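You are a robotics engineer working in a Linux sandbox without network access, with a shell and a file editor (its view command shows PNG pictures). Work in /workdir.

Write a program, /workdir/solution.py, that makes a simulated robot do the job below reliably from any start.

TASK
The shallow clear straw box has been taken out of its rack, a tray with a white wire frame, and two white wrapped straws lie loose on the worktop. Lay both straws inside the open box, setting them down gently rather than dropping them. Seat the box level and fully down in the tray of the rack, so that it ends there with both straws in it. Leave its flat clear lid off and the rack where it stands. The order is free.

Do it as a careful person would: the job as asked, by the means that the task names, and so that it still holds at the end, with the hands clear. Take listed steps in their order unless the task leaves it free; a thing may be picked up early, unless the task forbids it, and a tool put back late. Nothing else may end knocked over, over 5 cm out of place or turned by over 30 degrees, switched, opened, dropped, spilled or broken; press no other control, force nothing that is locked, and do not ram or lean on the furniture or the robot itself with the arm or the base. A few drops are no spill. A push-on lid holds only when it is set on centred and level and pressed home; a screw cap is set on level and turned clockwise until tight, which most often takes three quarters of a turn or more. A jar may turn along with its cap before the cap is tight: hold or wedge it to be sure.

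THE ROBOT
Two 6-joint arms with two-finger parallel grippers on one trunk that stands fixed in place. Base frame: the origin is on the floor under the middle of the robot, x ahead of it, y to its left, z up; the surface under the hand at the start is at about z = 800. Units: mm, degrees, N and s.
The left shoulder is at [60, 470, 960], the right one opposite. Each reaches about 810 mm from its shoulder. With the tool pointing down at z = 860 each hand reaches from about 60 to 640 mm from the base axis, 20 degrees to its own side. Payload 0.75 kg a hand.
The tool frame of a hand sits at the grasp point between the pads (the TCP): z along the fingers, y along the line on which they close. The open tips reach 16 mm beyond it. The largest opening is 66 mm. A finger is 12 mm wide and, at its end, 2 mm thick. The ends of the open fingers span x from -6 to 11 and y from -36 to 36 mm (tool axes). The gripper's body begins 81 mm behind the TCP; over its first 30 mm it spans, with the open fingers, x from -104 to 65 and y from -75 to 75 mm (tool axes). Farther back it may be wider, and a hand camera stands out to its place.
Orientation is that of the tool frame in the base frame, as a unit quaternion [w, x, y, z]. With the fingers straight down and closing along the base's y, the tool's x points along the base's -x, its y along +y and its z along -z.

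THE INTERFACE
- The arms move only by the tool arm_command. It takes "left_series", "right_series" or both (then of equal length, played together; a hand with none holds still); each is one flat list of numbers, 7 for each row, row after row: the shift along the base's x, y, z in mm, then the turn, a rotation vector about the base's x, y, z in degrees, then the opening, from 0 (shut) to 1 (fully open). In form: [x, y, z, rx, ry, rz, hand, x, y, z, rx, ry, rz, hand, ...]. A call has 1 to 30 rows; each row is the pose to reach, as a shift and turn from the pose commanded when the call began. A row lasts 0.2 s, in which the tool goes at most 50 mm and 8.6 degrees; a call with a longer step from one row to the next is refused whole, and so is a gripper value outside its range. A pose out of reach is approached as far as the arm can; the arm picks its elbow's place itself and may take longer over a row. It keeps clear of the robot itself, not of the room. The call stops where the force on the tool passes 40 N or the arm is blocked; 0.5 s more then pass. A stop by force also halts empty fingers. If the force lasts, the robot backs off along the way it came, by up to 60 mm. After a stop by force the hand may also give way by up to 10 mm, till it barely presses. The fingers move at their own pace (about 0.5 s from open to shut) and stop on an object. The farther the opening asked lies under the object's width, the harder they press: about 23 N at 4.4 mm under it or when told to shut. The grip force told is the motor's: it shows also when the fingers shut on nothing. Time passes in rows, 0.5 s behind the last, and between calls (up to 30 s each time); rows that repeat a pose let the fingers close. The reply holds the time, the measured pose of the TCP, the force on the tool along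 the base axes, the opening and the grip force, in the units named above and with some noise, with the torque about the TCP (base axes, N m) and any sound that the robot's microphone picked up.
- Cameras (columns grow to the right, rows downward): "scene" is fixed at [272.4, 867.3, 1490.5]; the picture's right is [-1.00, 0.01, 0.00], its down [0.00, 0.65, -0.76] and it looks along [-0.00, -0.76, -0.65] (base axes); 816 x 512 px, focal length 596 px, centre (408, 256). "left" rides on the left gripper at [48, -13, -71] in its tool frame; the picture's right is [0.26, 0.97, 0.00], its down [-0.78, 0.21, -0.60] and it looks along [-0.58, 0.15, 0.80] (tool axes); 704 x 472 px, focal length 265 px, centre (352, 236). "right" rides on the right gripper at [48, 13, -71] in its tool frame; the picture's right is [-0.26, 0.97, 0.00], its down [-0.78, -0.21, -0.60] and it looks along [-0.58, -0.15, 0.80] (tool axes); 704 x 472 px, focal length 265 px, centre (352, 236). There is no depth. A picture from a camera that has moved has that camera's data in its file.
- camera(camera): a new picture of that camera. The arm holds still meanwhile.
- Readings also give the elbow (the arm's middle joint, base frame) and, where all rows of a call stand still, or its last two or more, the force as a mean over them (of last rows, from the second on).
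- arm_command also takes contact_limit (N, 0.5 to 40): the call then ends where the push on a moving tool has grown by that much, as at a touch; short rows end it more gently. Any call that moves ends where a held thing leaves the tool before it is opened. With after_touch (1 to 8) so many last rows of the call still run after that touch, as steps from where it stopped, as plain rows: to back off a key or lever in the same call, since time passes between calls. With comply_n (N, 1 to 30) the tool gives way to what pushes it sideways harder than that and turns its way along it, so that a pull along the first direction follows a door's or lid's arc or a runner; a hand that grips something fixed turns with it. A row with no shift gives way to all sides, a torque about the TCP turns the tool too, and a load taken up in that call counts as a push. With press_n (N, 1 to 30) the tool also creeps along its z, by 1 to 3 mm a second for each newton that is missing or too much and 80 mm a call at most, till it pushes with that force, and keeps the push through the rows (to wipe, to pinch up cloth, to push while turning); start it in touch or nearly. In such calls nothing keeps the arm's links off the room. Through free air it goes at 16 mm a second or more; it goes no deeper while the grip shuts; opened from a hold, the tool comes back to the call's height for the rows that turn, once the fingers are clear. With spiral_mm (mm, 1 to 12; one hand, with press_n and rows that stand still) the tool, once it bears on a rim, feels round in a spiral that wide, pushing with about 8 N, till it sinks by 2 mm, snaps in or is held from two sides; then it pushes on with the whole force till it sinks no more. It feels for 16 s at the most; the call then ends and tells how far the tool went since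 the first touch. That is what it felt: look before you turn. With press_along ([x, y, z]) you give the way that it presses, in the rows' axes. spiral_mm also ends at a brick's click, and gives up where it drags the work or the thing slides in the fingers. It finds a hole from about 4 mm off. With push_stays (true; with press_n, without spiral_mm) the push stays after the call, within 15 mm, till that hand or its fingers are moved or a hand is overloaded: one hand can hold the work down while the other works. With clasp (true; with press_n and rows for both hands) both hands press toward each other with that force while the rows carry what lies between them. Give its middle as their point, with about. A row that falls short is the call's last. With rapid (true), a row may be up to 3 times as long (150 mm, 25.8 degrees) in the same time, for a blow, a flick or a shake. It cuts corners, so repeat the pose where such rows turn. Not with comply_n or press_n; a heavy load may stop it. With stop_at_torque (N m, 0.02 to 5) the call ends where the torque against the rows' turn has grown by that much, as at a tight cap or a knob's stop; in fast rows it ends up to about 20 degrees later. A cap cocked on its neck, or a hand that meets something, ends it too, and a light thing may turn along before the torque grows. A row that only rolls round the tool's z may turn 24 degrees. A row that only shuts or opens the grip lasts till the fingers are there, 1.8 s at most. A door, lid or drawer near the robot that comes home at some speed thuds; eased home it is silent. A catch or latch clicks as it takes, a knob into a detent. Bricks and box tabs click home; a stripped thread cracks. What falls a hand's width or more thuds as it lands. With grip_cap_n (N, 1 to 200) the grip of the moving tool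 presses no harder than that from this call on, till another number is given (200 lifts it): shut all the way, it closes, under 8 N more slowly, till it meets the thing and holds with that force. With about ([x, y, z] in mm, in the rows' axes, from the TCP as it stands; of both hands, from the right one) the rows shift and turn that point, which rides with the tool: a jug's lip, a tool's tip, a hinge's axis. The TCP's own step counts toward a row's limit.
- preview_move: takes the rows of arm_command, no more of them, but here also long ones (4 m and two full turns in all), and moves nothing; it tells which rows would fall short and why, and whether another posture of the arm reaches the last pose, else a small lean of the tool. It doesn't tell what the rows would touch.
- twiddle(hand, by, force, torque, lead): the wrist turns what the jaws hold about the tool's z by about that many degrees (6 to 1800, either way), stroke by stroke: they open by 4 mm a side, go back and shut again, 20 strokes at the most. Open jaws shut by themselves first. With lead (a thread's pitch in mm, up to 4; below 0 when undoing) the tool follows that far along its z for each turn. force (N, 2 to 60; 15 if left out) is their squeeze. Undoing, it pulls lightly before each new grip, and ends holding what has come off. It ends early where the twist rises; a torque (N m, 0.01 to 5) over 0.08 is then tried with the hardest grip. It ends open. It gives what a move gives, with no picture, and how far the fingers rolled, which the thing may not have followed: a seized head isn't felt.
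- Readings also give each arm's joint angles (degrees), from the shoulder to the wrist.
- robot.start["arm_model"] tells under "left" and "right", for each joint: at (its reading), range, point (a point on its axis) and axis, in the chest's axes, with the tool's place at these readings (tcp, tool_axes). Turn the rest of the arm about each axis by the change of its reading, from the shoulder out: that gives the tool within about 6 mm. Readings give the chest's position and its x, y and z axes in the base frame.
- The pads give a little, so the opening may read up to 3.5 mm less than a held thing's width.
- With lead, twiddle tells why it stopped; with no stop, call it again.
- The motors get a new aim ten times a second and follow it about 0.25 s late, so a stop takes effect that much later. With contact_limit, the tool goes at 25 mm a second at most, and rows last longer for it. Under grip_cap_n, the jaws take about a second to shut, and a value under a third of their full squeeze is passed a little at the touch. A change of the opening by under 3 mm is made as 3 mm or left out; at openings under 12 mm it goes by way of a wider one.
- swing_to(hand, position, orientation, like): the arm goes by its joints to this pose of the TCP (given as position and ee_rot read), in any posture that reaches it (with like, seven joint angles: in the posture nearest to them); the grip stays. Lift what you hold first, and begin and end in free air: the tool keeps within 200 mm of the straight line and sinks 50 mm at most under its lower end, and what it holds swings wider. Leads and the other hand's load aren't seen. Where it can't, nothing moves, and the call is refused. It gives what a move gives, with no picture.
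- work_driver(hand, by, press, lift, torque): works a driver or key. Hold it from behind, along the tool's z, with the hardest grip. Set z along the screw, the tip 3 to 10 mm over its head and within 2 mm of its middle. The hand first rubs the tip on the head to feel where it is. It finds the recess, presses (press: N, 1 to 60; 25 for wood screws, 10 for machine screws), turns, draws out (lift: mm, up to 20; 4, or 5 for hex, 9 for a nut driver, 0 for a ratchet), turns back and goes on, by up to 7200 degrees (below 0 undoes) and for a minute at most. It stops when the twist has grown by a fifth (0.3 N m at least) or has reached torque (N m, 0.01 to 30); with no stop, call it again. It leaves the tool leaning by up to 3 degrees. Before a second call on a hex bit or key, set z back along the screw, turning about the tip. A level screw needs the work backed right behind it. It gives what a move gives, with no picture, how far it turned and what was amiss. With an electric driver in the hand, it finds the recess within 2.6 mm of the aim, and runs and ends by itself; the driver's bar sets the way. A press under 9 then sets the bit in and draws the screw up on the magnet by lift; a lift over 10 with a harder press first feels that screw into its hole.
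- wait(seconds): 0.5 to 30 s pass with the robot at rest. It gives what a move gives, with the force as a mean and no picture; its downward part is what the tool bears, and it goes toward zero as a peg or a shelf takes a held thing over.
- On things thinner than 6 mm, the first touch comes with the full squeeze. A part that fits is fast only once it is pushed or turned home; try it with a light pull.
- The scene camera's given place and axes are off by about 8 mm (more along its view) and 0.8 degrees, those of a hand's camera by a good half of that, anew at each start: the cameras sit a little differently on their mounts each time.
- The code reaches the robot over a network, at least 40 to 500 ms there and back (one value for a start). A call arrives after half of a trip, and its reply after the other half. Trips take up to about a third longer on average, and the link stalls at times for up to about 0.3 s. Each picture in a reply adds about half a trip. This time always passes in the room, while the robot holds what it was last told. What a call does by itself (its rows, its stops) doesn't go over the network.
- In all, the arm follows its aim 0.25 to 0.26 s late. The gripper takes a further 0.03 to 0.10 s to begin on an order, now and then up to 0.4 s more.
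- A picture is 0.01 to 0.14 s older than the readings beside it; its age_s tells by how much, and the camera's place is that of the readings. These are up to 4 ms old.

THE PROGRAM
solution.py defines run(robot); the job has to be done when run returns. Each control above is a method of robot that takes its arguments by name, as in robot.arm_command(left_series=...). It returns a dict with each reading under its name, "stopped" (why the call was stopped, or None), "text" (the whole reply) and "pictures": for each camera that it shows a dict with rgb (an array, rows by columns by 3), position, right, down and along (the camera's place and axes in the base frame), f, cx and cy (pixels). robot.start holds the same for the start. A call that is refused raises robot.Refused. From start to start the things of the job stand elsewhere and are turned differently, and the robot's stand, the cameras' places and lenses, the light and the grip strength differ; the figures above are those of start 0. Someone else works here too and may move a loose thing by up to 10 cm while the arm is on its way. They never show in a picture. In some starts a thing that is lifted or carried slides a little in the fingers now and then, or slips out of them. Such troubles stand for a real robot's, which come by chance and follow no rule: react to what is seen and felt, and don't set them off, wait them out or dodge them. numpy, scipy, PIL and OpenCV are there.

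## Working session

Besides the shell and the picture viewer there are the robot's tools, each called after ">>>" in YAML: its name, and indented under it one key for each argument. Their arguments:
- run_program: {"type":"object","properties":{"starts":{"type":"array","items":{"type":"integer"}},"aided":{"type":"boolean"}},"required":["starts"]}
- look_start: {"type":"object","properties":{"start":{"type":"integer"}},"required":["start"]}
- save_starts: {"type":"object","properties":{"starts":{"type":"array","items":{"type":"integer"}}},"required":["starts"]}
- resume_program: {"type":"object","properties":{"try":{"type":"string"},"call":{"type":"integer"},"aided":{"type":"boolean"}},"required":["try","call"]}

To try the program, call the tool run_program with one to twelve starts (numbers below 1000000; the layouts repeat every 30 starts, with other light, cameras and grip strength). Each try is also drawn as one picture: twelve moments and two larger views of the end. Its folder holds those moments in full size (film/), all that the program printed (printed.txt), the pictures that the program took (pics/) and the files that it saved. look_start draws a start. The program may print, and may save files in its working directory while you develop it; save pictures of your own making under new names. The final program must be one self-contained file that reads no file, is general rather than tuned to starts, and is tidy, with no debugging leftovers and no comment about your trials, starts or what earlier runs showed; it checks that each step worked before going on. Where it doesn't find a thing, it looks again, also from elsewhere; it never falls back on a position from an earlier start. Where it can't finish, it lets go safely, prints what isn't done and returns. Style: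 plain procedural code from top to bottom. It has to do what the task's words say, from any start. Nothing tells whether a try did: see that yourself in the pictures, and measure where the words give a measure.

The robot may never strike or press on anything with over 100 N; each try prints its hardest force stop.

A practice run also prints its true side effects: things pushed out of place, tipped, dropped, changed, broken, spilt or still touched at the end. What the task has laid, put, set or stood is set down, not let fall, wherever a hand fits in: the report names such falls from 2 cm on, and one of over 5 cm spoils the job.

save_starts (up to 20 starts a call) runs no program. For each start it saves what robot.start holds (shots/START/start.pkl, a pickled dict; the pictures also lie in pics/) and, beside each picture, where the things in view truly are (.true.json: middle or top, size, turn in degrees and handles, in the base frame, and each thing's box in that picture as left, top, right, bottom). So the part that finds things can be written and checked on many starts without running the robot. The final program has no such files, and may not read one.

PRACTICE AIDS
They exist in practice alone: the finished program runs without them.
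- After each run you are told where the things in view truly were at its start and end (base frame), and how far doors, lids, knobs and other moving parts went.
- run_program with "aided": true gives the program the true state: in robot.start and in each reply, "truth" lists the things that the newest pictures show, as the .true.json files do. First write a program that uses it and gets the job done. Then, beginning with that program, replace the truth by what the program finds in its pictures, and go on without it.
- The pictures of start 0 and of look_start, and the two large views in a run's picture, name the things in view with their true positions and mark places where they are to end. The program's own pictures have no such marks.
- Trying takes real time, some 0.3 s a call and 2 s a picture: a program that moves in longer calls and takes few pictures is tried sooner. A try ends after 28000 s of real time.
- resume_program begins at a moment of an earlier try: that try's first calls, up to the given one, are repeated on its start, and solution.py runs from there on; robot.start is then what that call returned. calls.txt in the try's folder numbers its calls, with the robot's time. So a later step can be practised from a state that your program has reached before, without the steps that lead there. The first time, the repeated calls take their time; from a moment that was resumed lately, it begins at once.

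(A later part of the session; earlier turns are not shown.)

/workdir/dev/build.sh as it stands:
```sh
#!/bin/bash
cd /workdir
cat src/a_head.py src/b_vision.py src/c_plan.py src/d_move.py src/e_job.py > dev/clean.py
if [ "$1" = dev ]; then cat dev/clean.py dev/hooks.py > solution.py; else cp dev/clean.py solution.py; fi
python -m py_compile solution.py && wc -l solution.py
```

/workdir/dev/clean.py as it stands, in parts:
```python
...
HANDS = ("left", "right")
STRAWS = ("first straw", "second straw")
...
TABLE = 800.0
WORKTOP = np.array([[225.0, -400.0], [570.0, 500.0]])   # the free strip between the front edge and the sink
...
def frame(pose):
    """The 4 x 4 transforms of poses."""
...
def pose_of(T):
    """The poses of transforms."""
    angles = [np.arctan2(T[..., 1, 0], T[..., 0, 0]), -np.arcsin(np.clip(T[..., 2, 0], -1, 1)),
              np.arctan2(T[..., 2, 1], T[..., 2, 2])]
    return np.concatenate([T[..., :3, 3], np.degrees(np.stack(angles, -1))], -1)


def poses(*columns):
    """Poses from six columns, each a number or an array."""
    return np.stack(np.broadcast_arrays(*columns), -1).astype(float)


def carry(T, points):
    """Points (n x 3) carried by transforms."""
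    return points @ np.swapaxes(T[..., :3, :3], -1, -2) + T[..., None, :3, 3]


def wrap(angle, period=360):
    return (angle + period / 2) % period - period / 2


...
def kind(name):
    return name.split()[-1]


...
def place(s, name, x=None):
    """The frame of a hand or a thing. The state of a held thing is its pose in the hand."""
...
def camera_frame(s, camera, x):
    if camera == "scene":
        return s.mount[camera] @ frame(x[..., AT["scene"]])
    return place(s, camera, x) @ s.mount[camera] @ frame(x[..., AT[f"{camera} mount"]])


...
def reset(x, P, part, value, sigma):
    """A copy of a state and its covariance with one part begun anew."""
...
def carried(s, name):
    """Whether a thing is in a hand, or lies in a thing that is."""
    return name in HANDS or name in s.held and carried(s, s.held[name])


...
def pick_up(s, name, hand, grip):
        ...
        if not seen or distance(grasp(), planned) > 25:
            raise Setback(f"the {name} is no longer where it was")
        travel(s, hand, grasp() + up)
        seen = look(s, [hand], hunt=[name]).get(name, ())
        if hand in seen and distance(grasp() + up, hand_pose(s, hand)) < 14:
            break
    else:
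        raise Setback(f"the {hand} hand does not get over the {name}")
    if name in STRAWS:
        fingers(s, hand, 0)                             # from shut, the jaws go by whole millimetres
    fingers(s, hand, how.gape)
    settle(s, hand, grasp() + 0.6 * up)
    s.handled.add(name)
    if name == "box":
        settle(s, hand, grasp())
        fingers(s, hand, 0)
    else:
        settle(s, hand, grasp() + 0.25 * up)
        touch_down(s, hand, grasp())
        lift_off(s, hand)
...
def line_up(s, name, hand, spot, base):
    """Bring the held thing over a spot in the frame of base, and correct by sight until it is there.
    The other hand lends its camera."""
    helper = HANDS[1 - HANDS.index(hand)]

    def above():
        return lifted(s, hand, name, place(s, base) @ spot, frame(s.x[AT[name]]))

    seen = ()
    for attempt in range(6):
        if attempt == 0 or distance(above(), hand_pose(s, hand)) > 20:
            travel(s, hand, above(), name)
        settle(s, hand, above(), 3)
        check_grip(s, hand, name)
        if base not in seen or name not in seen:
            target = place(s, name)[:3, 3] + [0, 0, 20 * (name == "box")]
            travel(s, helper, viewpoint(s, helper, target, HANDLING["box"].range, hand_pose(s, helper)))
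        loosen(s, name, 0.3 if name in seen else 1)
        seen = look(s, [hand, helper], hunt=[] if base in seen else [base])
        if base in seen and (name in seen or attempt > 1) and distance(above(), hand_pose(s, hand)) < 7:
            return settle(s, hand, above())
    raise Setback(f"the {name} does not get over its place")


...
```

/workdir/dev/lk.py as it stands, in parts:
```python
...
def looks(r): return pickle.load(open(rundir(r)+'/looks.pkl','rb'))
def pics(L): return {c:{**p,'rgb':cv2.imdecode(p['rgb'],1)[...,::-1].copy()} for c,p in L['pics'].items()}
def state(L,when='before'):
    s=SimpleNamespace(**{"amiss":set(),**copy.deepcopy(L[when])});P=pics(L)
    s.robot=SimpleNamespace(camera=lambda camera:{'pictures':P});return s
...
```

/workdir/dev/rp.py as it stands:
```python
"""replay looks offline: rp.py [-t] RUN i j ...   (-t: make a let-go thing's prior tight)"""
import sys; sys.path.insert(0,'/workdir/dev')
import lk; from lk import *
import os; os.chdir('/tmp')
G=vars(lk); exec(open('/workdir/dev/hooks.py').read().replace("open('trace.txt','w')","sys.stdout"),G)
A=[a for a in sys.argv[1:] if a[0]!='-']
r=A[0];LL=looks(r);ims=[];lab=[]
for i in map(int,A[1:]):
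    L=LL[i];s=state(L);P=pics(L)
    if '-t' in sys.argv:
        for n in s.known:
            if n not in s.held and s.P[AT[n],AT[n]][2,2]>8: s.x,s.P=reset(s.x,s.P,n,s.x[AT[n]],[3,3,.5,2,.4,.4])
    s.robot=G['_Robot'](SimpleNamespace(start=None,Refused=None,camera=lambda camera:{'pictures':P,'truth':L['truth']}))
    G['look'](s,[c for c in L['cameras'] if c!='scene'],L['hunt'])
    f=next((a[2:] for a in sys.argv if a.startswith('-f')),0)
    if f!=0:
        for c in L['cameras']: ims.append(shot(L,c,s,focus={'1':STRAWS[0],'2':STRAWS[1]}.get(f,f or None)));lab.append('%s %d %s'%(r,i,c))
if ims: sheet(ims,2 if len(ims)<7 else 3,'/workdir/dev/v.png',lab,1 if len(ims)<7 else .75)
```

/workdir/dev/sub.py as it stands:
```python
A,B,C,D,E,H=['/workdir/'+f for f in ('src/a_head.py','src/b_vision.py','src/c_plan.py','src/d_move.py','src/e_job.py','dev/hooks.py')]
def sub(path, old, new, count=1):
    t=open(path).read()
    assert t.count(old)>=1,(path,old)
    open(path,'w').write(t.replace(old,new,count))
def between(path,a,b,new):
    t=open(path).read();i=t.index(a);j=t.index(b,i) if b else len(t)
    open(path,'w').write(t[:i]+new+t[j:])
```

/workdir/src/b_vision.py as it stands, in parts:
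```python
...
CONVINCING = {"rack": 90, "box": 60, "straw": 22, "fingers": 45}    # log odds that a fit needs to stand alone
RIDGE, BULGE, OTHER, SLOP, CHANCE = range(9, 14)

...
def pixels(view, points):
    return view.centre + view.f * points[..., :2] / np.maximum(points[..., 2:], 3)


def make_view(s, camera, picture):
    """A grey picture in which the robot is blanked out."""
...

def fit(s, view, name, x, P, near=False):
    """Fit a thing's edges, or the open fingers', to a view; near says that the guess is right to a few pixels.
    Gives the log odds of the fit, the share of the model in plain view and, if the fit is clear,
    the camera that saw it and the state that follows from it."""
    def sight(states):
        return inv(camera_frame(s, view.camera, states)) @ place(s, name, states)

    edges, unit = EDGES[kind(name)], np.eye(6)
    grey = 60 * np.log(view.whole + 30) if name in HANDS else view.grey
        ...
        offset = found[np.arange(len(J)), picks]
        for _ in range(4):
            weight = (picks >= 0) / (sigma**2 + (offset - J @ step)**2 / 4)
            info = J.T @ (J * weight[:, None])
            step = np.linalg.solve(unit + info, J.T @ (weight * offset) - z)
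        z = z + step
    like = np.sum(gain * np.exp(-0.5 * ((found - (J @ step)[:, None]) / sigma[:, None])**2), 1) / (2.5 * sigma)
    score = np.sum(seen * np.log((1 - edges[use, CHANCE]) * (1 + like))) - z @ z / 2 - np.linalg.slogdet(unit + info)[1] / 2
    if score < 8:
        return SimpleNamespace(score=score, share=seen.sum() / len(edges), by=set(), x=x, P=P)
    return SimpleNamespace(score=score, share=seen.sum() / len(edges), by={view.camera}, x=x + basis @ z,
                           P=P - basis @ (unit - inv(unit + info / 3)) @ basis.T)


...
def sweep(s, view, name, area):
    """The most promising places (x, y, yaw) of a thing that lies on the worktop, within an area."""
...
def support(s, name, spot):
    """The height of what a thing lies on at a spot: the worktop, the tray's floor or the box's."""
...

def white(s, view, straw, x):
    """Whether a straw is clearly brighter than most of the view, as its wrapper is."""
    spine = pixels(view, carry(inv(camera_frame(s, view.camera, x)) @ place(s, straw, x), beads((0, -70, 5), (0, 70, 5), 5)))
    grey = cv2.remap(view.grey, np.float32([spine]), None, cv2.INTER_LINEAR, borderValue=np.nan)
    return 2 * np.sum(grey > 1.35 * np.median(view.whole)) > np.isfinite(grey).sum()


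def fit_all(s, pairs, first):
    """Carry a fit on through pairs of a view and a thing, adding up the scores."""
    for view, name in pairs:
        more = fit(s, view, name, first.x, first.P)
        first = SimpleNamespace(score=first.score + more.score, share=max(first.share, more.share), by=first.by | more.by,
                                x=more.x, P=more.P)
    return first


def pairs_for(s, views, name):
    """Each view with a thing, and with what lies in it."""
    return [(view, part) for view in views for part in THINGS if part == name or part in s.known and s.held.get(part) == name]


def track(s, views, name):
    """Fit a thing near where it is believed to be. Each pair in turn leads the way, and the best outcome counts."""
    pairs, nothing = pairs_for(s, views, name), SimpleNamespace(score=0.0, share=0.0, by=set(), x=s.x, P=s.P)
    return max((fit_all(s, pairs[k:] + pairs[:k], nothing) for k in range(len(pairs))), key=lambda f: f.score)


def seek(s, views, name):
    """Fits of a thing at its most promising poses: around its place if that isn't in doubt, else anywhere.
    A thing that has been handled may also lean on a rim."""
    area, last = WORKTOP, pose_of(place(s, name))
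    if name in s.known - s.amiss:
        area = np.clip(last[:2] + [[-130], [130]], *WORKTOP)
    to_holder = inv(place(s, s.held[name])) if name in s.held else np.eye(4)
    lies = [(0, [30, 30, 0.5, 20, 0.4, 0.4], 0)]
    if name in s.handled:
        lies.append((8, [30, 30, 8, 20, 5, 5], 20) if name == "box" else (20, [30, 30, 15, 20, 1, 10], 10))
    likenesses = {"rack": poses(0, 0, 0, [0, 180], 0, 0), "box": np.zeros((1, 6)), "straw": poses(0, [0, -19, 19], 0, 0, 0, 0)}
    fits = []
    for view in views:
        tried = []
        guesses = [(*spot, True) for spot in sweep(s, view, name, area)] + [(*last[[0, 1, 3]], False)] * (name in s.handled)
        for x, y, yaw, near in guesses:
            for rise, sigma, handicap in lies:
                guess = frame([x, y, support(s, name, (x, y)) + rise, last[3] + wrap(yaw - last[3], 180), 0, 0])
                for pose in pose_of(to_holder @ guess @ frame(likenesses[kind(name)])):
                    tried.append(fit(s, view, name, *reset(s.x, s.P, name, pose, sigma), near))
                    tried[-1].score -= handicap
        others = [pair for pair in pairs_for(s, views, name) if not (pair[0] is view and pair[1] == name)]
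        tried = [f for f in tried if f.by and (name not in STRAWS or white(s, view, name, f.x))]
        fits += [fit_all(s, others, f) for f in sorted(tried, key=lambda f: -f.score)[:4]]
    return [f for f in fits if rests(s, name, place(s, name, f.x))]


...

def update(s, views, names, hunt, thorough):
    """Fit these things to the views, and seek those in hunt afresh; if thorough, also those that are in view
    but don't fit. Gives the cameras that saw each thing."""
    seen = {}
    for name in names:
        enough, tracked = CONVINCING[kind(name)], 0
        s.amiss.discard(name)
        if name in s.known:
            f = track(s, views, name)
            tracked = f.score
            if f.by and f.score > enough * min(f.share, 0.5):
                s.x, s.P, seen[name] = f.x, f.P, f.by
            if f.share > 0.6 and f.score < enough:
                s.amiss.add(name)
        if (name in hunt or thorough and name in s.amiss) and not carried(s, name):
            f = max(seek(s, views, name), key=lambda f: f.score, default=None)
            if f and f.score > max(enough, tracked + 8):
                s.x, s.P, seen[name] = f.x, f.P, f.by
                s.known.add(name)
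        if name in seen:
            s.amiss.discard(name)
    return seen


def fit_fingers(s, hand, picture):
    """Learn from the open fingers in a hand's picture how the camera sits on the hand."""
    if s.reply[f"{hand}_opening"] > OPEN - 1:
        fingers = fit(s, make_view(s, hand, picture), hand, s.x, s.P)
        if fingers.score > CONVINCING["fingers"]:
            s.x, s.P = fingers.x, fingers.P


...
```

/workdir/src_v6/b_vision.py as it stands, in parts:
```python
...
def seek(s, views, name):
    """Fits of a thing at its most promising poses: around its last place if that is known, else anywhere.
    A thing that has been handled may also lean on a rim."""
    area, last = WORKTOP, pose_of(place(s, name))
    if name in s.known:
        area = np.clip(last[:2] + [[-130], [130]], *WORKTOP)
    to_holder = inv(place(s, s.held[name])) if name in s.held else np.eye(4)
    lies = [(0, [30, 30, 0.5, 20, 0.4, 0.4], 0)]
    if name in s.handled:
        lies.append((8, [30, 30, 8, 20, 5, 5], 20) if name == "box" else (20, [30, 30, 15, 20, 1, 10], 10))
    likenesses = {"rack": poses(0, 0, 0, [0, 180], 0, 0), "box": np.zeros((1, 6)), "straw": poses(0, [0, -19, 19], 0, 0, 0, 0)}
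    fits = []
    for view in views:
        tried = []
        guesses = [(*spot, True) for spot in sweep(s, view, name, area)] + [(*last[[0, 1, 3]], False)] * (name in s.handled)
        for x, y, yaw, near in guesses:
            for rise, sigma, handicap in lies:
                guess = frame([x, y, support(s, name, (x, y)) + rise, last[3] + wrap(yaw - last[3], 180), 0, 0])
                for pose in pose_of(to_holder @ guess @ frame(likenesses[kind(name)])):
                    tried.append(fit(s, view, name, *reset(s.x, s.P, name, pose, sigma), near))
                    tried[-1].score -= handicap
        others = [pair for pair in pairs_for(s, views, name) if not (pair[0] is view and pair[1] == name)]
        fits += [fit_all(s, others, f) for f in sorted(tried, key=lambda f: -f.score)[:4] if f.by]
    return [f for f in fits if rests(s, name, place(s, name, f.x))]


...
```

```bash
cd /workdir && python - <<'E'
import glob,re,numpy as np
R=[]
for f in sorted(glob.glob('runs/0[3-6]*/trace.txt')):
    for l in open(f):
        if 'LOOK' in l: head=l.split();hunt=l.split('hunt')[1];cams=l.split('hunt')[0].count("'")//2;continue
        m=re.match(r'\s+(first|second|box|rack)\s+(\S{3}) \[.*?\] (\w*) (.*) ERR \[(.*)\]',l)
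        if m:
            t=re.findall(r't(-?\d+)/([\d.]+)',m[4])
            if not t: continue
            e=np.array(m[5].split(),float);R.append((f[5:16],head[2],m[1],m[2],m[3],int(t[-1][0]),float(t[-1][1]),np.linalg.norm(e[:3])+abs(e[3]),m[1] in hunt,cams,m[4]))
S=[r for r in R if r[2] in('first','second') and r[6]>.25 and not '[' in r[10].split('t')[-1] or r[2] in('first','second') and r[6]>.25]
for name,sel in (('true hunted',lambda r:r[7]<10 and r[8]),('true other',lambda r:r[7]<10 and not r[8] and r[4] not in('left','right')),('true held',lambda r:r[7]<10 and r[4] in('left','right')),('false',lambda r:r[7]>20)):
    v=np.array([r[5]/r[6] for r in S if sel(r)]);print(name,len(v),np.percentile(v,[0,1,2,5,10,25,50,75,90,100]).round())
for r in S:
    if r[7]<10 and (r[8] or r[4] in('left','right')) and r[5]/r[6]<26: print(r)
E
```

```text
true hunted 251 [-35.   5.  12.  43.  53.  75.  88. 102. 115. 176.]
true other 266 [ -7.  10.  31.  43.  50.  59.  73.  86.  96. 118.]
true held 27 [ 18.  22.  26.  34.  39.  46.  51.  64.  85. 110.]
false 46 [-43. -41. -38. -34. -31. -21.  12.  46. 112. 123.]
('030_start0/', '22', 'first', 'slr', 'box', 0, 1.0, np.float64(3.058622844826744), True, 3, 't46/1.0 37 36 36 | t0/1.0 51 22 62 63 61')
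('030_start0/', '22', 'second', 'slr', 'box', 5, 0.5, np.float64(2.312461179749811), True, 3, 't39/1.0 30 29 28 | t5/0.5 64 70 69 57 33 65')
('030_start19', '7', 'second', 'sl-', '', -10, 0.7, np.float64(6.241522986797286), True, 2, 't-7/0.6 9 9 8 | t-10/0.7 34 17 42 41 31')
('030_start19', '12', 'second', '--r', 'left', 11, 0.6, np.float64(3.715167380558045), False, 3, 't3/0.4 | t11/0.6')
('030_start7/', '16', 'second', 'slr', 'box', 10, 1.0, np.float64(6.997726881282675), True, 3, 't12/1.0 18 15 15 | t10/1.0 63 63 57 34 44 41')
('030_start7/', '26', 'second', 'sl-', 'box', 19, 0.9, np.float64(7.649827584156744), True, 3, 't26/0.9 11 11 9 | t19/0.9 71 71 64 70 69 68 12 15 14')
('061_start0/', '3', 'first', 'sl-', '', -35, 1.0, np.float64(4.622769732530488), True, 3, 't-17/1.0 | t-35/1.0 [59]')
('061_start1/', '19', 'first', 's-r', 'box', 11, 0.9, np.float64(2.7494443758403984), True, 3, 't9/0.8 | t11/0.9 [54 47 36]')
('061_start20', '13', 'first', 'sl-', '', 21, 0.9, np.float64(2.3911534525287763), True, 2, 't14/0.9 | t21/0.9 [54 23]')
```

```bash
cd /workdir && python - <<'E'
import glob,re,numpy as np
R=[]
for f in sorted(glob.glob('runs/0[3-6]*/trace.txt')):
    for l in open(f):
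        if 'LOOK' in l: head=l.split();hunt=l.split('hunt')[1];cams=l.split('hunt')[0].count("'")//2;continue
        m=re.match(r'\s+(first|second|box|rack)\s+(\S{3}) \[.*?\] (\w*) (.*) ERR \[(.*)\]',l)
        if m:
            t=re.findall(r't(-?\d+)/([\d.]+)',m[4])
            if not t: continue
            e=np.array(m[5].split(),float)
            for k,tt in enumerate(t): R.append((f[5:16],head[2],m[1],m[2],m[3],int(tt[0]),float(tt[1]),round(np.linalg.norm(e[:3])+abs(e[3])),k==len(t)-1,cams,m[4]))
for kind in('rack','box','first'):
  for last in(0,1):
    S=[r for r in R if r[2]==kind and r[6]>.15 and r[8]==last]
    v=np.array([r[5]/r[6] for r in S if r[7]<14]);print(kind,last,len(v),np.percentile(v,[0,1,2,5,10,25,50,75,90,100]).round())
    if kind!='first':
      for r in S:
        if r[7]<14 and r[5]/r[6]<60 and last or r[7]>=14 and r[5]>0: print('   ',r)
E
```

```text
rack 0 282 [ 76. 123. 124. 127. 135. 159. 177. 195. 211. 258.]
rack 1 300 [123. 126. 129. 139. 161. 195. 258. 348. 391. 458.]
box 0 232 [-14.  32.  45.  52.  67.  90. 122. 140. 186. 258.]
    ('030_start0/', '19', 'box', 's--', '', 48, 0.6, 75, False, 2, 't48/0.6 70 63 61 | t83/0.7 50 37 26 26 46')
    ('030_start0/', '20', 'box', 'sl-', '', 105, 0.8, 75, False, 3, 't105/0.8 78 65 41 | t117/0.8 88 73 60 20 18 23 94 44 34')
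    ('030_start0/', '21', 'box', 'sl-', '', 109, 0.8, 75, False, 3, 't109/0.8 82 56 39 | t116/0.8 93 78 52 58 52 26 91 91 18')
    ('030_start0/', '22', 'box', 'sl-', '', 109, 0.8, 22, False, 3, 't109/0.8 72 54 37 | t112/0.8 128 79 51 25 21 21 94 81 27')
    ('030_start0/', '23', 'box', 'sl-', '', 94, 0.9, 21, False, 3, 't94/0.9 82 62 58 | t157/0.9 95 87 88 90 64 115 96 87 29')
    ('030_start0/', '24', 'box', 'sl-', '', 101, 0.9, 21, False, 3, 't101/0.9 78 78 57 | t154/0.9 94 78 60 80 44 122 92 92 15')
    ('030_start0/', '25', 'box', 'sl-', '', 97, 0.9, 21, False, 3, 't97/0.9 78 78 57 | t159/0.9 96 89 81 87 64 116 89 85 21')
    ('030_start0/', '26', 'box', 'sl-', '', 99, 0.9, 21, False, 3, 't99/0.9 78 74 64 | t158/0.9 97 95 81 72 54 114 95 93 22')
    ('030_start0/', '27', 'box', 'sl-', '', 97, 0.9, 21, False, 3, 't97/0.9 78 77 60 | t158/0.9 92 90 90 47 63 27 86 92 85')
    ('030_start0/', '28', 'box', 'sl-', '', 99, 0.9, 21, False, 3, 't99/0.9 77 77 60 | t156/0.9 91 89 92 65 64 110 93 91 22')
    ('030_start0/', '29', 'box', 'sl-', '', 99, 0.9, 21, False, 3, 't99/0.9 76 75 56 | t160/0.9 88 112 95 61 57 43 93 96 21')
    ('030_start0/', '30', 'box', 'sl-', '', 97, 0.9, 21, False, 3, 't97/0.9 79 74 53 | t160/0.9 87 85 86 52 10 -17 90 87 33')
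    ('030_start2/', '16', 'box', '---', '', 31, 0.7, 15, False, 2, 't31/0.7 24 21 20 | t28/0.8 16 22 8 32 28 18')
    ('030_start2/', '17', 'box', 's--', '', 50, 0.6, 16, False, 3, 't50/0.6 23 21 21 | t41/0.7 26 7 14 3 -3 -14')
    ('030_start2/', '18', 'box', 's--', '', 53, 0.6, 16, False, 3, 't53/0.6 24 24 23 | t40/0.7 25 22 29 3 -4 2')
    ('030_start2/', '19', 'box', 's--', '', 55, 0.6, 16, False, 3, 't55/0.6 22 22 22 | t41/0.7 19 18 25 2 5 -14')
    ('030_start2/', '20', 'box', 's--', '', 57, 0.6, 17, False, 3, 't57/0.6 24 23 21 | t41/0.7 16 23 21 -3 -4 2')
    ('030_start2/', '21', 'box', 's--', '', 59, 0.6, 17, False, 3, 't59/0.6 25 21 19 | t48/0.7 24 21 18 -2 -5')
    ('030_start2/', '22', 'box', 's--', '', 57, 0.6, 17, False, 3, 't57/0.6 24 21 20 | t45/0.7 17 12 19 -4 2 -1')
    ('030_start2/', '23', 'box', 's--', '', 59, 0.6, 17, False, 3, 't59/0.6 24 23 22 | t42/0.7 10 15 22 -10 2 -17')
    ('030_start2/', '24', 'box', 's--', '', 59, 0.6, 17, False, 3, 't59/0.6 27 25 24 | t47/0.7 14 13 22 -11 0 -4 -5')
    ('030_start2/', '25', 'box', 's--', '', 57, 0.6, 17, False, 3, 't57/0.6 24 24 23 | t46/0.7 25 32 24 -1 -6 0')
    ('030_start2/', '26', 'box', 's--', '', 58, 0.6, 17, False, 3, 't58/0.6 21 20 20 | t45/0.7 16 15 24 -2 4 -6')
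    ('030_start2/', '27', 'box', 's--', '', 58, 0.6, 18, False, 3, 't58/0.6 22 21 20 | t42/0.7 20 11 17 4 -6 1')
    ('030_start2/', '28', 'box', 's--', '', 57, 0.6, 18, False, 3, 't57/0.6 26 21 20 | t43/0.7 13 32 10 2 -1 -19')
    ('030_start22', '40', 'box', 's-r', '', 35, 1.0, 398, False, 3, 't35/1.0 23 18 17 | t71/1.0 26 37 32 -11 -26 -22 1 -2 -16')
    ('030_start22', '41', 'box', 's-r', '', 37, 1.0, 398, False, 3, 't37/1.0 50 32 21 | t68/1.0 21 1 13 -14 2 -27 -8 -24 -19')
    ('030_start22', '42', 'box', 's-r', '', 37, 1.0, 398, False, 3, 't37/1.0 38 25 17 | t73/1.0 13 19 -37 4 -3 -12 -14 2 -13')
    ('030_start22', '43', 'box', 's-r', '', 38, 1.0, 397, False, 3, 't38/1.0 19 18 17 | t78/1.0 18 47 5 -3 -1 -25 -3 -11 -6')
    ('030_start22', '44', 'box', 's-r', '', 38, 1.0, 397, False, 3, 't38/1.0 23 21 21 | t66/1.0 48 -27 17 14 1 29 -7 -12 -1')
    ('030_start7/', '17', 'box', 's--', '', 92, 0.9, 40, False, 3, 't92/0.9 72 71 63 | t72/0.9 52 52 54 67 -13 73 0 37 -6')
    ('030_start7/', '18', 'box', 's--', '', 93, 0.9, 39, False, 3, 't93/0.9 72 51 49 | t68/0.9 68 63 40 -12 -8 62 27 32 6')
    ('030_start7/', '19', 'box', 's--', '', 92, 0.9, 39, False, 3, 't92/0.9 75 71 69 | t69/0.9 52 48 43 61 0 73 0 15 -3')
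    ('030_start7/', '20', 'box', 's--', '', 97, 0.9, 39, False, 3, 't97/0.9 75 51 51 | t71/0.9 48 46 41 -6 67 -19 5 17 26')
    ('030_start7/', '21', 'box', 's--', '', 97, 0.9, 39, False, 3, 't97/0.9 80 75 47 | t82/1.0 51 50 48 58 68 65 21 7 7')
    ('030_start7/', '22', 'box', 's--', '', 97, 0.9, 39, False, 3, 't97/0.9 76 75 54 | t76/0.9 49 43 49 68 3 -12 0 11 -3')
    ('030_start7/', '23', 'box', 's--', '', 97, 0.9, 39, False, 3, 't97/0.9 75 58 46 | t76/0.9 57 40 47 -15 63 -2 26 1 46')
    ('030_start7/', '24', 'box', 's--', '', 97, 0.9, 39, False, 3, 't97/0.9 75 75 50 | t72/0.9 47 59 52 -12 13 67 27 2 0')
    ('030_start7/', '25', 'box', 's--', '', 97, 0.9, 39, False, 3, 't97/0.9 79 75 62 | t77/0.9 52 45 48 57 -13 -2 28 42 -3')
box 1 259 [ -8.  50.  70.  87. 105. 150. 214. 256. 306. 509.]
    ('030_start0/', '19', 'box', 's--', '', 83, 0.7, 75, True, 2, 't48/0.6 70 63 61 | t83/0.7 50 37 26 26 46')
    ('030_start0/', '20', 'box', 'sl-', '', 117, 0.8, 75, True, 3, 't105/0.8 78 65 41 | t117/0.8 88 73 60 20 18 23 94 44 34')
    ('030_start0/', '21', 'box', 'sl-', '', 116, 0.8, 75, True, 3, 't109/0.8 82 56 39 | t116/0.8 93 78 52 58 52 26 91 91 18')
    ('030_start0/', '22', 'box', 'sl-', '', 112, 0.8, 22, True, 3, 't109/0.8 72 54 37 | t112/0.8 128 79 51 25 21 21 94 81 27')
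    ('030_start0/', '23', 'box', 'sl-', '', 157, 0.9, 21, True, 3, 't94/0.9 82 62 58 | t157/0.9 95 87 88 90 64 115 96 87 29')
    ('030_start0/', '24', 'box', 'sl-', '', 154, 0.9, 21, True, 3, 't101/0.9 78 78 57 | t154/0.9 94 78 60 80 44 122 92 92 15')
    ('030_start0/', '25', 'box', 'sl-', '', 159, 0.9, 21, True, 3, 't97/0.9 78 78 57 | t159/0.9 96 89 81 87 64 116 89 85 21')
    ('030_start0/', '26', 'box', 'sl-', '', 158, 0.9, 21, True, 3, 't99/0.9 78 74 64 | t158/0.9 97 95 81 72 54 114 95 93 22')
    ('030_start0/', '27', 'box', 'sl-', '', 158, 0.9, 21, True, 3, 't97/0.9 78 77 60 | t158/0.9 92 90 90 47 63 27 86 92 85')
    ('030_start0/', '28', 'box', 'sl-', '', 156, 0.9, 21, True, 3, 't99/0.9 77 77 60 | t156/0.9 91 89 92 65 64 110 93 91 22')
    ('030_start0/', '29', 'box', 'sl-', '', 160, 0.9, 21, True, 3, 't99/0.9 76 75 56 | t160/0.9 88 112 95 61 57 43 93 96 21')
    ('030_start0/', '30', 'box', 'sl-', '', 160, 0.9, 21, True, 3, 't97/0.9 79 74 53 | t160/0.9 87 85 86 52 10 -17 90 87 33')
    ('030_start2/', '13', 'box', '---', 'right', 27, 0.6, 7, True, 3, 't20/0.4 | t27/0.6')
    ('030_start2/', '16', 'box', '---', '', 28, 0.8, 15, True, 2, 't31/0.7 24 21 20 | t28/0.8 16 22 8 32 28 18')
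    ('030_start2/', '17', 'box', 's--', '', 41, 0.7, 16, True, 3, 't50/0.6 23 21 21 | t41/0.7 26 7 14 3 -3 -14')
    ('030_start2/', '18', 'box', 's--', '', 40, 0.7, 16, True, 3, 't53/0.6 24 24 23 | t40/0.7 25 22 29 3 -4 2')
    ('030_start2/', '19', 'box', 's--', '', 41, 0.7, 16, True, 3, 't55/0.6 22 22 22 | t41/0.7 19 18 25 2 5 -14')
    ('030_start2/', '20', 'box', 's--', '', 41, 0.7, 17, True, 3, 't57/0.6 24 23 21 | t41/0.7 16 23 21 -3 -4 2')
    ('030_start2/', '21', 'box', 's--', '', 48, 0.7, 17, True, 3, 't59/0.6 25 21 19 | t48/0.7 24 21 18 -2 -5')
    ('030_start2/', '22', 'box', 's--', '', 45, 0.7, 17, True, 3, 't57/0.6 24 21 20 | t45/0.7 17 12 19 -4 2 -1')
    ('030_start2/', '23', 'box', 's--', '', 42, 0.7, 17, True, 3, 't59/0.6 24 23 22 | t42/0.7 10 15 22 -10 2 -17')
    ('030_start2/', '24', 'box', 's--', '', 47, 0.7, 17, True, 3, 't59/0.6 27 25 24 | t47/0.7 14 13 22 -11 0 -4 -5')
    ('030_start2/', '25', 'box', 's--', '', 46, 0.7, 17, True, 3, 't57/0.6 24 24 23 | t46/0.7 25 32 24 -1 -6 0')
    ('030_start2/', '26', 'box', 's--', '', 45, 0.7, 17, True, 3, 't58/0.6 21 20 20 | t45/0.7 16 15 24 -2 4 -6')
    ('030_start2/', '27', 'box', 's--', '', 42, 0.7, 18, True, 3, 't58/0.6 22 21 20 | t42/0.7 20 11 17 4 -6 1')
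    ('030_start2/', '28', 'box', 's--', '', 43, 0.7, 18, True, 3, 't57/0.6 26 21 20 | t43/0.7 13 32 10 2 -1 -19')
    ('030_start22', '32', 'box', '--r', '', 43, 0.8, 6, True, 2, 't18/0.4 | t43/0.8 19 2 4')
    ('030_start22', '33', 'box', '---', '', 20, 0.5, 6, True, 3, 't17/0.5 34 32 25 | t20/0.5 27 32 34 36 3 -20')
    ('030_start22', '40', 'box', 's-r', '', 71, 1.0, 398, True, 3, 't35/1.0 23 18 17 | t71/1.0 26 37 32 -11 -26 -22 1 -2 -16')
    ('030_start22', '41', 'box', 's-r', '', 68, 1.0, 398, True, 3, 't37/1.0 50 32 21 | t68/1.0 21 1 13 -14 2 -27 -8 -24 -19')
    ('030_start22', '42', 'box', 's-r', '', 73, 1.0, 398, True, 3, 't37/1.0 38 25 17 | t73/1.0 13 19 -37 4 -3 -12 -14 2 -13')
    ('030_start22', '43', 'box', 's-r', '', 78, 1.0, 397, True, 3, 't38/1.0 19 18 17 | t78/1.0 18 47 5 -3 -1 -25 -3 -11 -6')
    ('030_start22', '44', 'box', 's-r', '', 66, 1.0, 397, True, 3, 't38/1.0 23 21 21 | t66/1.0 48 -27 17 14 1 29 -7 -12 -1')
    ('030_start3/', '23', 'box', '---', '', -6, 0.8, 9, True, 2, 't19/0.6 29 26 24 | t-6/0.8 11 8 8 10 3 -9')
    ('030_start7/', '16', 'box', 's--', '', 70, 0.9, 40, True, 3, '72 50 44 | t70/0.9 65 52 44 77 64 -7 6 16 -13')
    ('030_start7/', '17', 'box', 's--', '', 72, 0.9, 40, True, 3, 't92/0.9 72 71 63 | t72/0.9 52 52 54 67 -13 73 0 37 -6')
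    ('030_start7/', '18', 'box', 's--', '', 68, 0.9, 39, True, 3, 't93/0.9 72 51 49 | t68/0.9 68 63 40 -12 -8 62 27 32 6')
    ('030_start7/', '19', 'box', 's--', '', 69, 0.9, 39, True, 3, 't92/0.9 75 71 69 | t69/0.9 52 48 43 61 0 73 0 15 -3')
    ('030_start7/', '20', 'box', 's--', '', 71, 0.9, 39, True, 3, 't97/0.9 75 51 51 | t71/0.9 48 46 41 -6 67 -19 5 17 26')
    ('030_start7/', '21', 'box', 's--', '', 82, 1.0, 39, True, 3, 't97/0.9 80 75 47 | t82/1.0 51 50 48 58 68 65 21 7 7')
    ('030_start7/', '22', 'box', 's--', '', 76, 0.9, 39, True, 3, 't97/0.9 76 75 54 | t76/0.9 49 43 49 68 3 -12 0 11 -3')
    ('030_start7/', '23', 'box', 's--', '', 76, 0.9, 39, True, 3, 't97/0.9 75 58 46 | t76/0.9 57 40 47 -15 63 -2 26 1 46')
    ('030_start7/', '24', 'box', 's--', '', 72, 0.9, 39, True, 3, 't97/0.9 75 75 50 | t72/0.9 47 59 52 -12 13 67 27 2 0')
    ('030_start7/', '25', 'box', 's--', '', 77, 0.9, 39, True, 3, 't97/0.9 79 75 62 | t77/0.9 52 45 48 57 -13 -2 28 42 -3')
first 0 247 [-17.  -2.   6.  19.  26.  37.  45.  52.  56.  63.]
first 1 277 [-35.   6.  18.  42.  50.  64.  79.  94. 108. 176.]
```

```bash
cd /workdir && export OMP_NUM_THREADS=1 OPENBLAS_NUM_THREADS=1 && python - <<'E'
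import sys; sys.path.insert(0,'dev')
from sub import *
between(B,'def white(s, view, straw, x):','def fit_all','')
sub(B,'''        tried = [f for f in tried if f.by and (name not in STRAWS or white(s, view, name, f.x))]
        fits += [fit_all(s, others, f) for f in sorted(tried, key=lambda f: -f.score)[:4]]
''','''        fits += [fit_all(s, others, f) for f in sorted(tried, key=lambda f: -f.score)[:4] if f.by]
''')
sub(B,'''def fit(s, view, name, x, P, near=False):''','''def gaps_in_white(view, T):
    """How many of seven stretches of a straw, at T in the camera's frame, aren't white. One has the dark band."""
    spine = pixels(view, carry(T, np.linspace((0, -70, 5), (0, 70, 5), 77)))
    grey = np.median(cv2.remap(view.grey, np.float32([spine]), None, cv2.INTER_LINEAR, borderValue=np.nan).reshape(7, -1), 1)
    grey = grey[np.isfinite(grey)]
    return np.sum(grey < 0.75 * grey.max(initial=1.65 * np.median(view.whole)))


def fit(s, view, name, x, P, near=False):''')
sub(B,'''    if score < 8:
''','''    if name in STRAWS:
        score -= 8 * max(gaps_in_white(view, sight(x + basis @ z)) - 1, 0)
    if score < 8:
''')
sub(B,'''RIDGE, BULGE''','''STILL_THERE = {"rack": 60, "box": 45, "straw": 28}                  # the same for a known thing that is wholly in view
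RIDGE, BULGE''')
sub(B,'f.score > enough * min(f.share, 0.5)','f.score > STILL_THERE[kind(name)] * f.share')
sub(B,'''        tried = []
        guesses''','''        tried, eye = [], camera_frame(s, view.camera, s.x)[:3, 3]
        guesses''')
sub(B,'''                guess = frame([x, y, support(s, name, (x, y)) + rise, last[3] + wrap(yaw - last[3], 180), 0, 0])
''','''                spot = np.array([x, y, TABLE])
                spot += (eye - spot) * (support(s, name, spot) + rise - TABLE) / (eye[2] - TABLE)
                guess = frame([*spot, last[3] + wrap(yaw - last[3], 180), 0, 0])
''')
sub(E,'(name in seen or attempt > 1)','(name in seen or attempt > 1 and name not in s.amiss)')
E
dev/build.sh dev && python dev/rp.py 61s20 2 3 4 5 6 7 8 9 10 11 12 13 | grep -E "LOOK|first" | cut -c1-170
```

```text
1409 solution.py
#2 LOOK 0 ['scene', 'left'] hunt ['first straw'] 2.9s
     first  --- [353.9 250.3 800.1  63.   -0.    0. ]  t-15/0.6 | t-13/0.7 [] ERR [ 65.9 -37.7   0.1  -0.    0. ]
#3 LOOK 1 ['scene', 'left', 'right'] hunt ['box'] 2.3s
     first  --- [389.3  64.5 849.5  71.3   0.6  -0.1] left t-13/0.7 ERR [ 70.3 -25.4  -0.5   0.3   1. ]
#3 LOOK 2 ['scene', 'left', 'right'] hunt [] 0.7s
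     first  --- [389.6  64.2 850.3  71.2   0.8  -0.2] left t-18/0.6 ERR [ 69.6 -24.7   0.3   0.2   1. ]
#3 LOOK 3 ['scene', 'left', 'right'] hunt [] 0.8s
     first  --- [390.3  64.2 850.8  71.2   1.   -0.3] left t-9/0.7 ERR [ 70.3 -24.7  -0.2   0.2   1. ]
#2 LOOK 4 ['scene', 'left'] hunt ['first straw'] 3.6s
     first  --- [389.9  65.  803.5  71.2   0.    0. ]  t10/0.9 | t3/0.9 [-22] ERR [ 65.9 -24.  -28.5  -2.8  21. ]
#3 LOOK 5 ['scene', 'left', 'right'] hunt ['rack', 'box', 'first straw', 'second straw'] 11.5s
     first  --- [389.9  64.9 803.5  71.1  -0.   -0. ] box t7/0.9 | t-48/0.9 [-36] ERR [ 65.9 -24.1 -28.5  -2.9  21. ]
#2 LOOK 6 ['scene', 'left'] hunt ['second straw'] 4.8s
     first  --- [390.4  64.3 803.5  76.9   0.    0.1] box t5/0.9 | t21/0.9 [] ERR [ 66.4 -24.7 -28.5   2.9  21. ]
#2 LOOK 7 ['scene', 'left'] hunt ['second straw'] 5.1s
     first  --- [389.8  64.9 803.5  78.   -0.    0.1] box t18/0.9 | t17/0.9 [] ERR [ 65.8 -24.1 -28.5   4.   21. ]
#3 LOOK 8 ['scene', 'left', 'right'] hunt ['box'] 8.8s
     first  --- [388.7  65.1 803.6  77.7   0.    0.6] box t-4/0.6 | t-33/0.9 [] ERR [ 43.7  -8.9 -23.4  -9.3  17. ]
#2 LOOK 9 ['scene', 'left'] hunt ['second straw'] 7.5s
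     first  sl- [388.1  37.  803.6  71.9  -0.   -0. ] box t1/0.9 | t-33/1.0 [54 2] ERR [ 1.1 -1.  -0.4 -0.1  0. ]
#3 LOOK 10 ['scene', 'left', 'right'] hunt ['rack', 'box', 'first straw', 'second straw'] 12.6s
     first  --- [342.5  67.5 803.9  93.3  -0.   -0.4]  t13/0.9 | t-5/0.9 [] ERR [ -2.5  -6.5 -23.1   6.3  17. ]
#2 LOOK 11 ['scene', 'left'] hunt ['first straw'] 3.7s
     first  sl- [343.5  72.8 826.2  86.3  -0.   17. ]  t14/0.9 | t-6/0.9 [54 15 -16] ERR [-0.7 -1.3 -0.9 -0.7 17. ]
```

```bash
cd /workdir && export OMP_NUM_THREADS=1 OPENBLAS_NUM_THREADS=1 && python - <<'E'
import sys; sys.path.insert(0,'dev')
from sub import *
between(B,'def update(s, views','def fit_fingers','''def follow(s, views, name, seen):
    """Take in the fit of a known thing, note in seen which cameras saw it, and give the score."""
    f = track(s, views, name)
    seen.pop(name, None)
    s.amiss.discard(name)
    if f.by and f.score > STILL_THERE[kind(name)] * f.share:
        s.x, s.P, seen[name] = f.x, f.P, f.by
    elif f.share > 0.6:
        s.amiss.add(name)
    return f.score


def update(s, views, names, hunt, thorough):
    """Fit these things to the views, and seek those in hunt afresh; if thorough, also those that are in view
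    but fit poorly. Gives the cameras that saw each thing."""
    seen, scores = {}, {}
    for name in names:
        if name in s.known and s.held.get(name, name) in s.known.union(HANDS):
            scores[name] = follow(s, views, name, seen)
    for name in names:
        if (name in hunt or thorough and name in s.amiss) and not carried(s, name):
            f = max(seek(s, views, name), key=lambda f: f.score, default=None)
            if f and f.score > max(CONVINCING[kind(name)], scores.get(name, 0) + 8):
                s.x, s.P, seen[name] = f.x, f.P, f.by
                s.known.add(name)
                s.amiss.discard(name)
                for straw in [straw for straw in names if straw in s.known and s.held.get(straw) == name]:
                    scores[straw] = follow(s, views, straw, seen)
    return seen


''')
sub(B,'"box": 45, "straw": 28}','"box": 55, "straw": 28}')
E
dev/build.sh dev; cat > /tmp/d1.py <<'E'
import sys; sys.path.insert(0,'/workdir/dev')
import lk; from lk import *
r,name=sys.argv[1],sys.argv[2]
for i in map(int,sys.argv[3:]):
    L=looks(r)[i];s=state(L,'after');P=pics(L);s.amiss={name}
    views=[make_view(s,c,P[c]) for c in L['cameras']]
    print('LOOK',i,[(t['centre'],t['yaw'],t.get('tilt')) for t in L['truth'] if t['name']=='wrapped straw'][:2])
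    for v in views: print(v.camera,np.array(sweep(s,v,name,WORKTOP))[:4].round().tolist())
    keep=lk.rests;lk.rests=lambda *a:True
    for f in sorted(seek(s,views,name),key=lambda f:-f.score)[:5]: print('  %d'%f.score,f.by,pose_of(place(s,name,f.x)),keep(s,name,place(s,name,f.x)))
    lk.rests=keep
E
python /tmp/d1.py 61s20 "first straw" 6 7 8 11 12
```

```text
1416 solution.py
LOOK 6 [([277.0, 164.0, 803.0], 70.0, 0), ([324.0, 89.0, 835.0], -106.0, 21)]
scene [[558.0, -357.0, 110.0], [531.0, -396.0, 105.0], [539.0, -363.0, 105.0], [547.0, -60.0, 0.0]]
left [[377.0, 71.0, 70.0], [354.0, 78.0, 70.0], [326.0, 88.0, 70.0], [402.0, 62.0, 70.0]]
  14 {'left'} [322.3  89.7 803.6  70.9  -0.    0. ] False
  13 {'left'} [322.2  89.7 803.6  70.9  -0.    0. ] False
  12 {'left'} [322.1  89.7 803.6  70.9  -0.    0. ] False
  6 {'left'} [322.   89.8 803.6  70.9  -0.    0. ] False
  -22 {'scene'} [387.3  65.3 803.6  77.8  -0.   -0.1] True
LOOK 7 [([277.0, 164.0, 803.0], 70.0, 0), ([324.0, 89.0, 835.0], -106.0, 21)]
scene [[289.0, 82.0, 80.0], [269.0, 86.0, 78.0], [248.0, 94.0, 80.0], [563.0, -355.0, 110.0]]
left [[519.0, 441.0, 178.0], [449.0, 491.0, 98.0], [523.0, 187.0, 0.0], [530.0, -167.0, 0.0]]
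right [[556.0, -378.0, 82.0], [528.0, -384.0, 90.0], [230.0, -391.0, 40.0], [530.0, 35.0, 0.0]]
  24 {'scene'} [272.3  87.5 800.   78.7  -0.    0. ] False
  24 {'scene'} [272.3  87.5 800.   78.7  -0.    0. ] False
  24 {'scene'} [272.3  87.5 800.   78.7  -0.    0. ] False
  24 {'scene'} [272.3  87.5 800.   78.7  -0.    0. ] False
  -37 {'left'} [525.4 165.3 800.    0.5   0.    0.4] True
LOOK 8 [([277.0, 164.0, 803.0], 70.0, 0), ([324.0, 89.0, 835.0], -106.0, 21)]
scene [[289.0, 82.0, 80.0], [268.0, 86.0, 78.0], [305.0, 82.0, 78.0], [554.0, -357.0, 110.0]]
left [[281.0, 85.0, 78.0], [299.0, 81.0, 78.0], [259.0, 90.0, 78.0], [317.0, 77.0, 78.0]]
  36 {'left', 'scene'} [275.8  88.3 803.7  78.5   0.    0. ] False
  32 {'left', 'scene'} [272.3  87.6 800.1  78.4   0.    0.1] False
  32 {'left', 'scene'} [272.3  87.6 800.1  78.4   0.    0.1] False
  31 {'left', 'scene'} [272.3  87.6 800.1  78.4   0.    0.1] False
LOOK 11 [([387.0, 38.0, 807.0], 72.0, 0), ([345.0, 74.0, 830.0], -93.0, 17)]
scene [[567.0, -356.0, 108.0], [527.0, -14.0, 0.0], [538.0, -364.0, 110.0], [527.0, -60.0, 0.0]]
left [[290.0, 84.0, 85.0], [372.0, 74.0, 82.0], [323.0, 79.0, 85.0], [346.0, 77.0, 82.0]]
  19 {'left'} [343.1  76.6 803.6  83.6  -0.    0. ] False
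  18 {'left'} [343.1  76.6 803.6  83.6  -0.   -0. ] False
  18 {'left'} [343.1  76.6 803.6  83.6  -0.    0. ] False
  18 {'left'} [343.1  76.6 803.6  83.6  -0.    0. ] False
  -1 {'scene'} [374.4  71.7 820.9  94.2  -0.  -18.5] False
LOOK 12 [([387.0, 38.0, 807.0], 72.0, 0), ([345.0, 74.0, 830.0], -93.0, 17)]
scene [[554.0, -357.0, 110.0], [287.0, 67.0, 90.0], [311.0, 67.0, 92.0], [538.0, -363.0, 112.0]]
left [[530.0, -143.0, 0.0], [449.0, 490.0, 100.0], [532.0, -217.0, 0.0], [225.0, 397.0, 142.0]]
right [[528.0, -45.0, 0.0], [528.0, 7.0, 0.0], [528.0, -12.0, 0.0], [528.0, -87.0, 0.0]]
  28 {'scene'} [280.1  67.4 800.   90.   -0.   -0.1] False
  28 {'scene'} [280.1  67.4 800.   90.   -0.   -0.1] False
  28 {'scene'} [280.   67.4 800.   90.   -0.   -0.1] False
  28 {'scene'} [280.   67.4 800.   90.   -0.   -0.1] False
  -7 {'left'} [371.1  49.3 803.5 111.7  -0.    0. ] True
```

```bash
cd /workdir && export OMP_NUM_THREADS=1 OPENBLAS_NUM_THREADS=1 && python - <<'E'
import sys; sys.path.insert(0,'dev')
from sub import *
between(B,'    lies = [(0, [30, 30, 0.5','    return [f for f in fits if rests','''    lies = [(0, 0, [30, 30, 0.5, 20, 0.4, 0.4], 0)]     # rise, roll, their uncertainty and a handicap
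    if name in s.handled and name == "box":
        lies += [(8, 0, [30, 30, 8, 20, 5, 5], 20)]
    elif name in s.handled and (name in s.amiss or name not in s.known):
        lies += [(rise, roll, [30, 30, 10, 20, 1, 7], 5) for rise, roll in ((22, -17), (22, 17), (35, 0))]
    likenesses = {"rack": poses(0, 0, 0, [0, 180], 0, 0), "box": np.zeros((1, 6)), "straw": poses(0, [0, -19, 19], 0, 0, 0, 0)}
    fits = []
    for view in views:
        eye = camera_frame(s, view.camera, s.x)[:3, 3]
        guesses = [(*spot, True) for spot in sweep(s, view, name, area)] + [(*last[[0, 1, 3]], False)] * (name in s.handled)
        others = [pair for pair in pairs_for(s, views, name) if not (pair[0] is view and pair[1] == name)]
        for rise, roll, sigma, handicap in lies:
            tried = []
            for x, y, yaw, near in guesses:
                spot = np.array([x, y, TABLE])
                spot += (eye - spot) * (support(s, name, spot) + rise - TABLE) / (eye[2] - TABLE)
                guess = frame([*spot, last[3] + wrap(yaw - last[3], 180), 0, roll])
                for pose in pose_of(to_holder @ guess @ frame(likenesses[kind(name)])):
                    tried.append(fit(s, view, name, *reset(s.x, s.P, name, pose, sigma), near))
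                    tried[-1].score -= handicap
            fits += [fit_all(s, others, f) for f in sorted(tried, key=lambda f: -f.score)[:4] if f.by]
''')
E
dev/build.sh dev; time python /tmp/d1.py 61s20 "first straw" 6 7 8 11 12 | grep -E "LOOK|^  "
```

```text
1419 solution.py
LOOK 6 [([277.0, 164.0, 803.0], 70.0, 0), ([324.0, 89.0, 835.0], -106.0, 21)]
  29 {'left', 'scene'} [323.   88.3 830.8  72.   -0.1  18.9] True
  29 {'left', 'scene'} [323.2  88.4 831.2  72.   -0.1  19.2] True
  29 {'left', 'scene'} [323.1  88.4 831.2  72.   -0.1  19.2] True
  28 {'left', 'scene'} [323.   88.3 830.4  72.1  -0.1  18.6] True
  25 {'left', 'scene'} [322.9  88.3 830.3  72.1  -0.1  18.5] True
LOOK 7 [([277.0, 164.0, 803.0], 70.0, 0), ([324.0, 89.0, 835.0], -106.0, 21)]
  53 {'left', 'scene'} [323.4  88.9 832.3  71.7  -0.1  19.8] True
  52 {'left', 'scene'} [323.3  88.9 832.2  71.7  -0.1  19.7] True
  52 {'left', 'scene'} [323.3  88.9 832.2  71.7  -0.1  19.8] True
  52 {'left', 'scene'} [323.3  88.9 832.2  71.7  -0.1  19.7] True
  49 {'left', 'scene'} [323.4  89.  832.3  71.6  -0.1  19.9] True
LOOK 8 [([277.0, 164.0, 803.0], 70.0, 0), ([324.0, 89.0, 835.0], -106.0, 21)]
  47 {'left', 'scene'} [312.7  87.1 820.5  70.5   0.   23.3] False
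  47 {'left', 'scene'} [312.8  87.1 820.6  70.5   0.   23.3] False
  47 {'left', 'scene'} [318.5  88.4 827.1  71.3  -0.   21.3] True
  47 {'left', 'scene'} [312.9  87.2 820.8  70.5   0.   23.3] False
  42 {'left', 'scene'} [323.8  89.6 833.3  72.   -0.2  19.3] True
LOOK 11 [([387.0, 38.0, 807.0], 72.0, 0), ([345.0, 74.0, 830.0], -93.0, 17)]
  53 {'left', 'scene'} [344.7  72.9 827.6  86.5  -0.   16.1] True
  53 {'left', 'scene'} [344.7  72.9 827.6  86.5  -0.   16.1] True
  53 {'left', 'scene'} [344.7  72.9 827.6  86.5  -0.1  16.1] True
  53 {'left', 'scene'} [344.7  72.9 827.6  86.5  -0.   16.1] True
  50 {'left', 'scene'} [344.5  72.9 827.3  86.4  -0.1  16. ] True
LOOK 12 [([387.0, 38.0, 807.0], 72.0, 0), ([345.0, 74.0, 830.0], -93.0, 17)]
  42 {'left', 'scene'} [343.3  73.9 830.4  86.   -0.2  18.8] False
  28 {'scene'} [280.1  67.4 800.   90.   -0.   -0.1] False
  28 {'scene'} [280.1  67.4 800.   90.   -0.   -0.1] False
  28 {'scene'} [280.   67.4 800.   90.   -0.   -0.1] False
  28 {'scene'} [280.   67.4 800.   90.   -0.   -0.1] False
real	0m34.766s
user	0m35.127s
sys	0m1.648s
```

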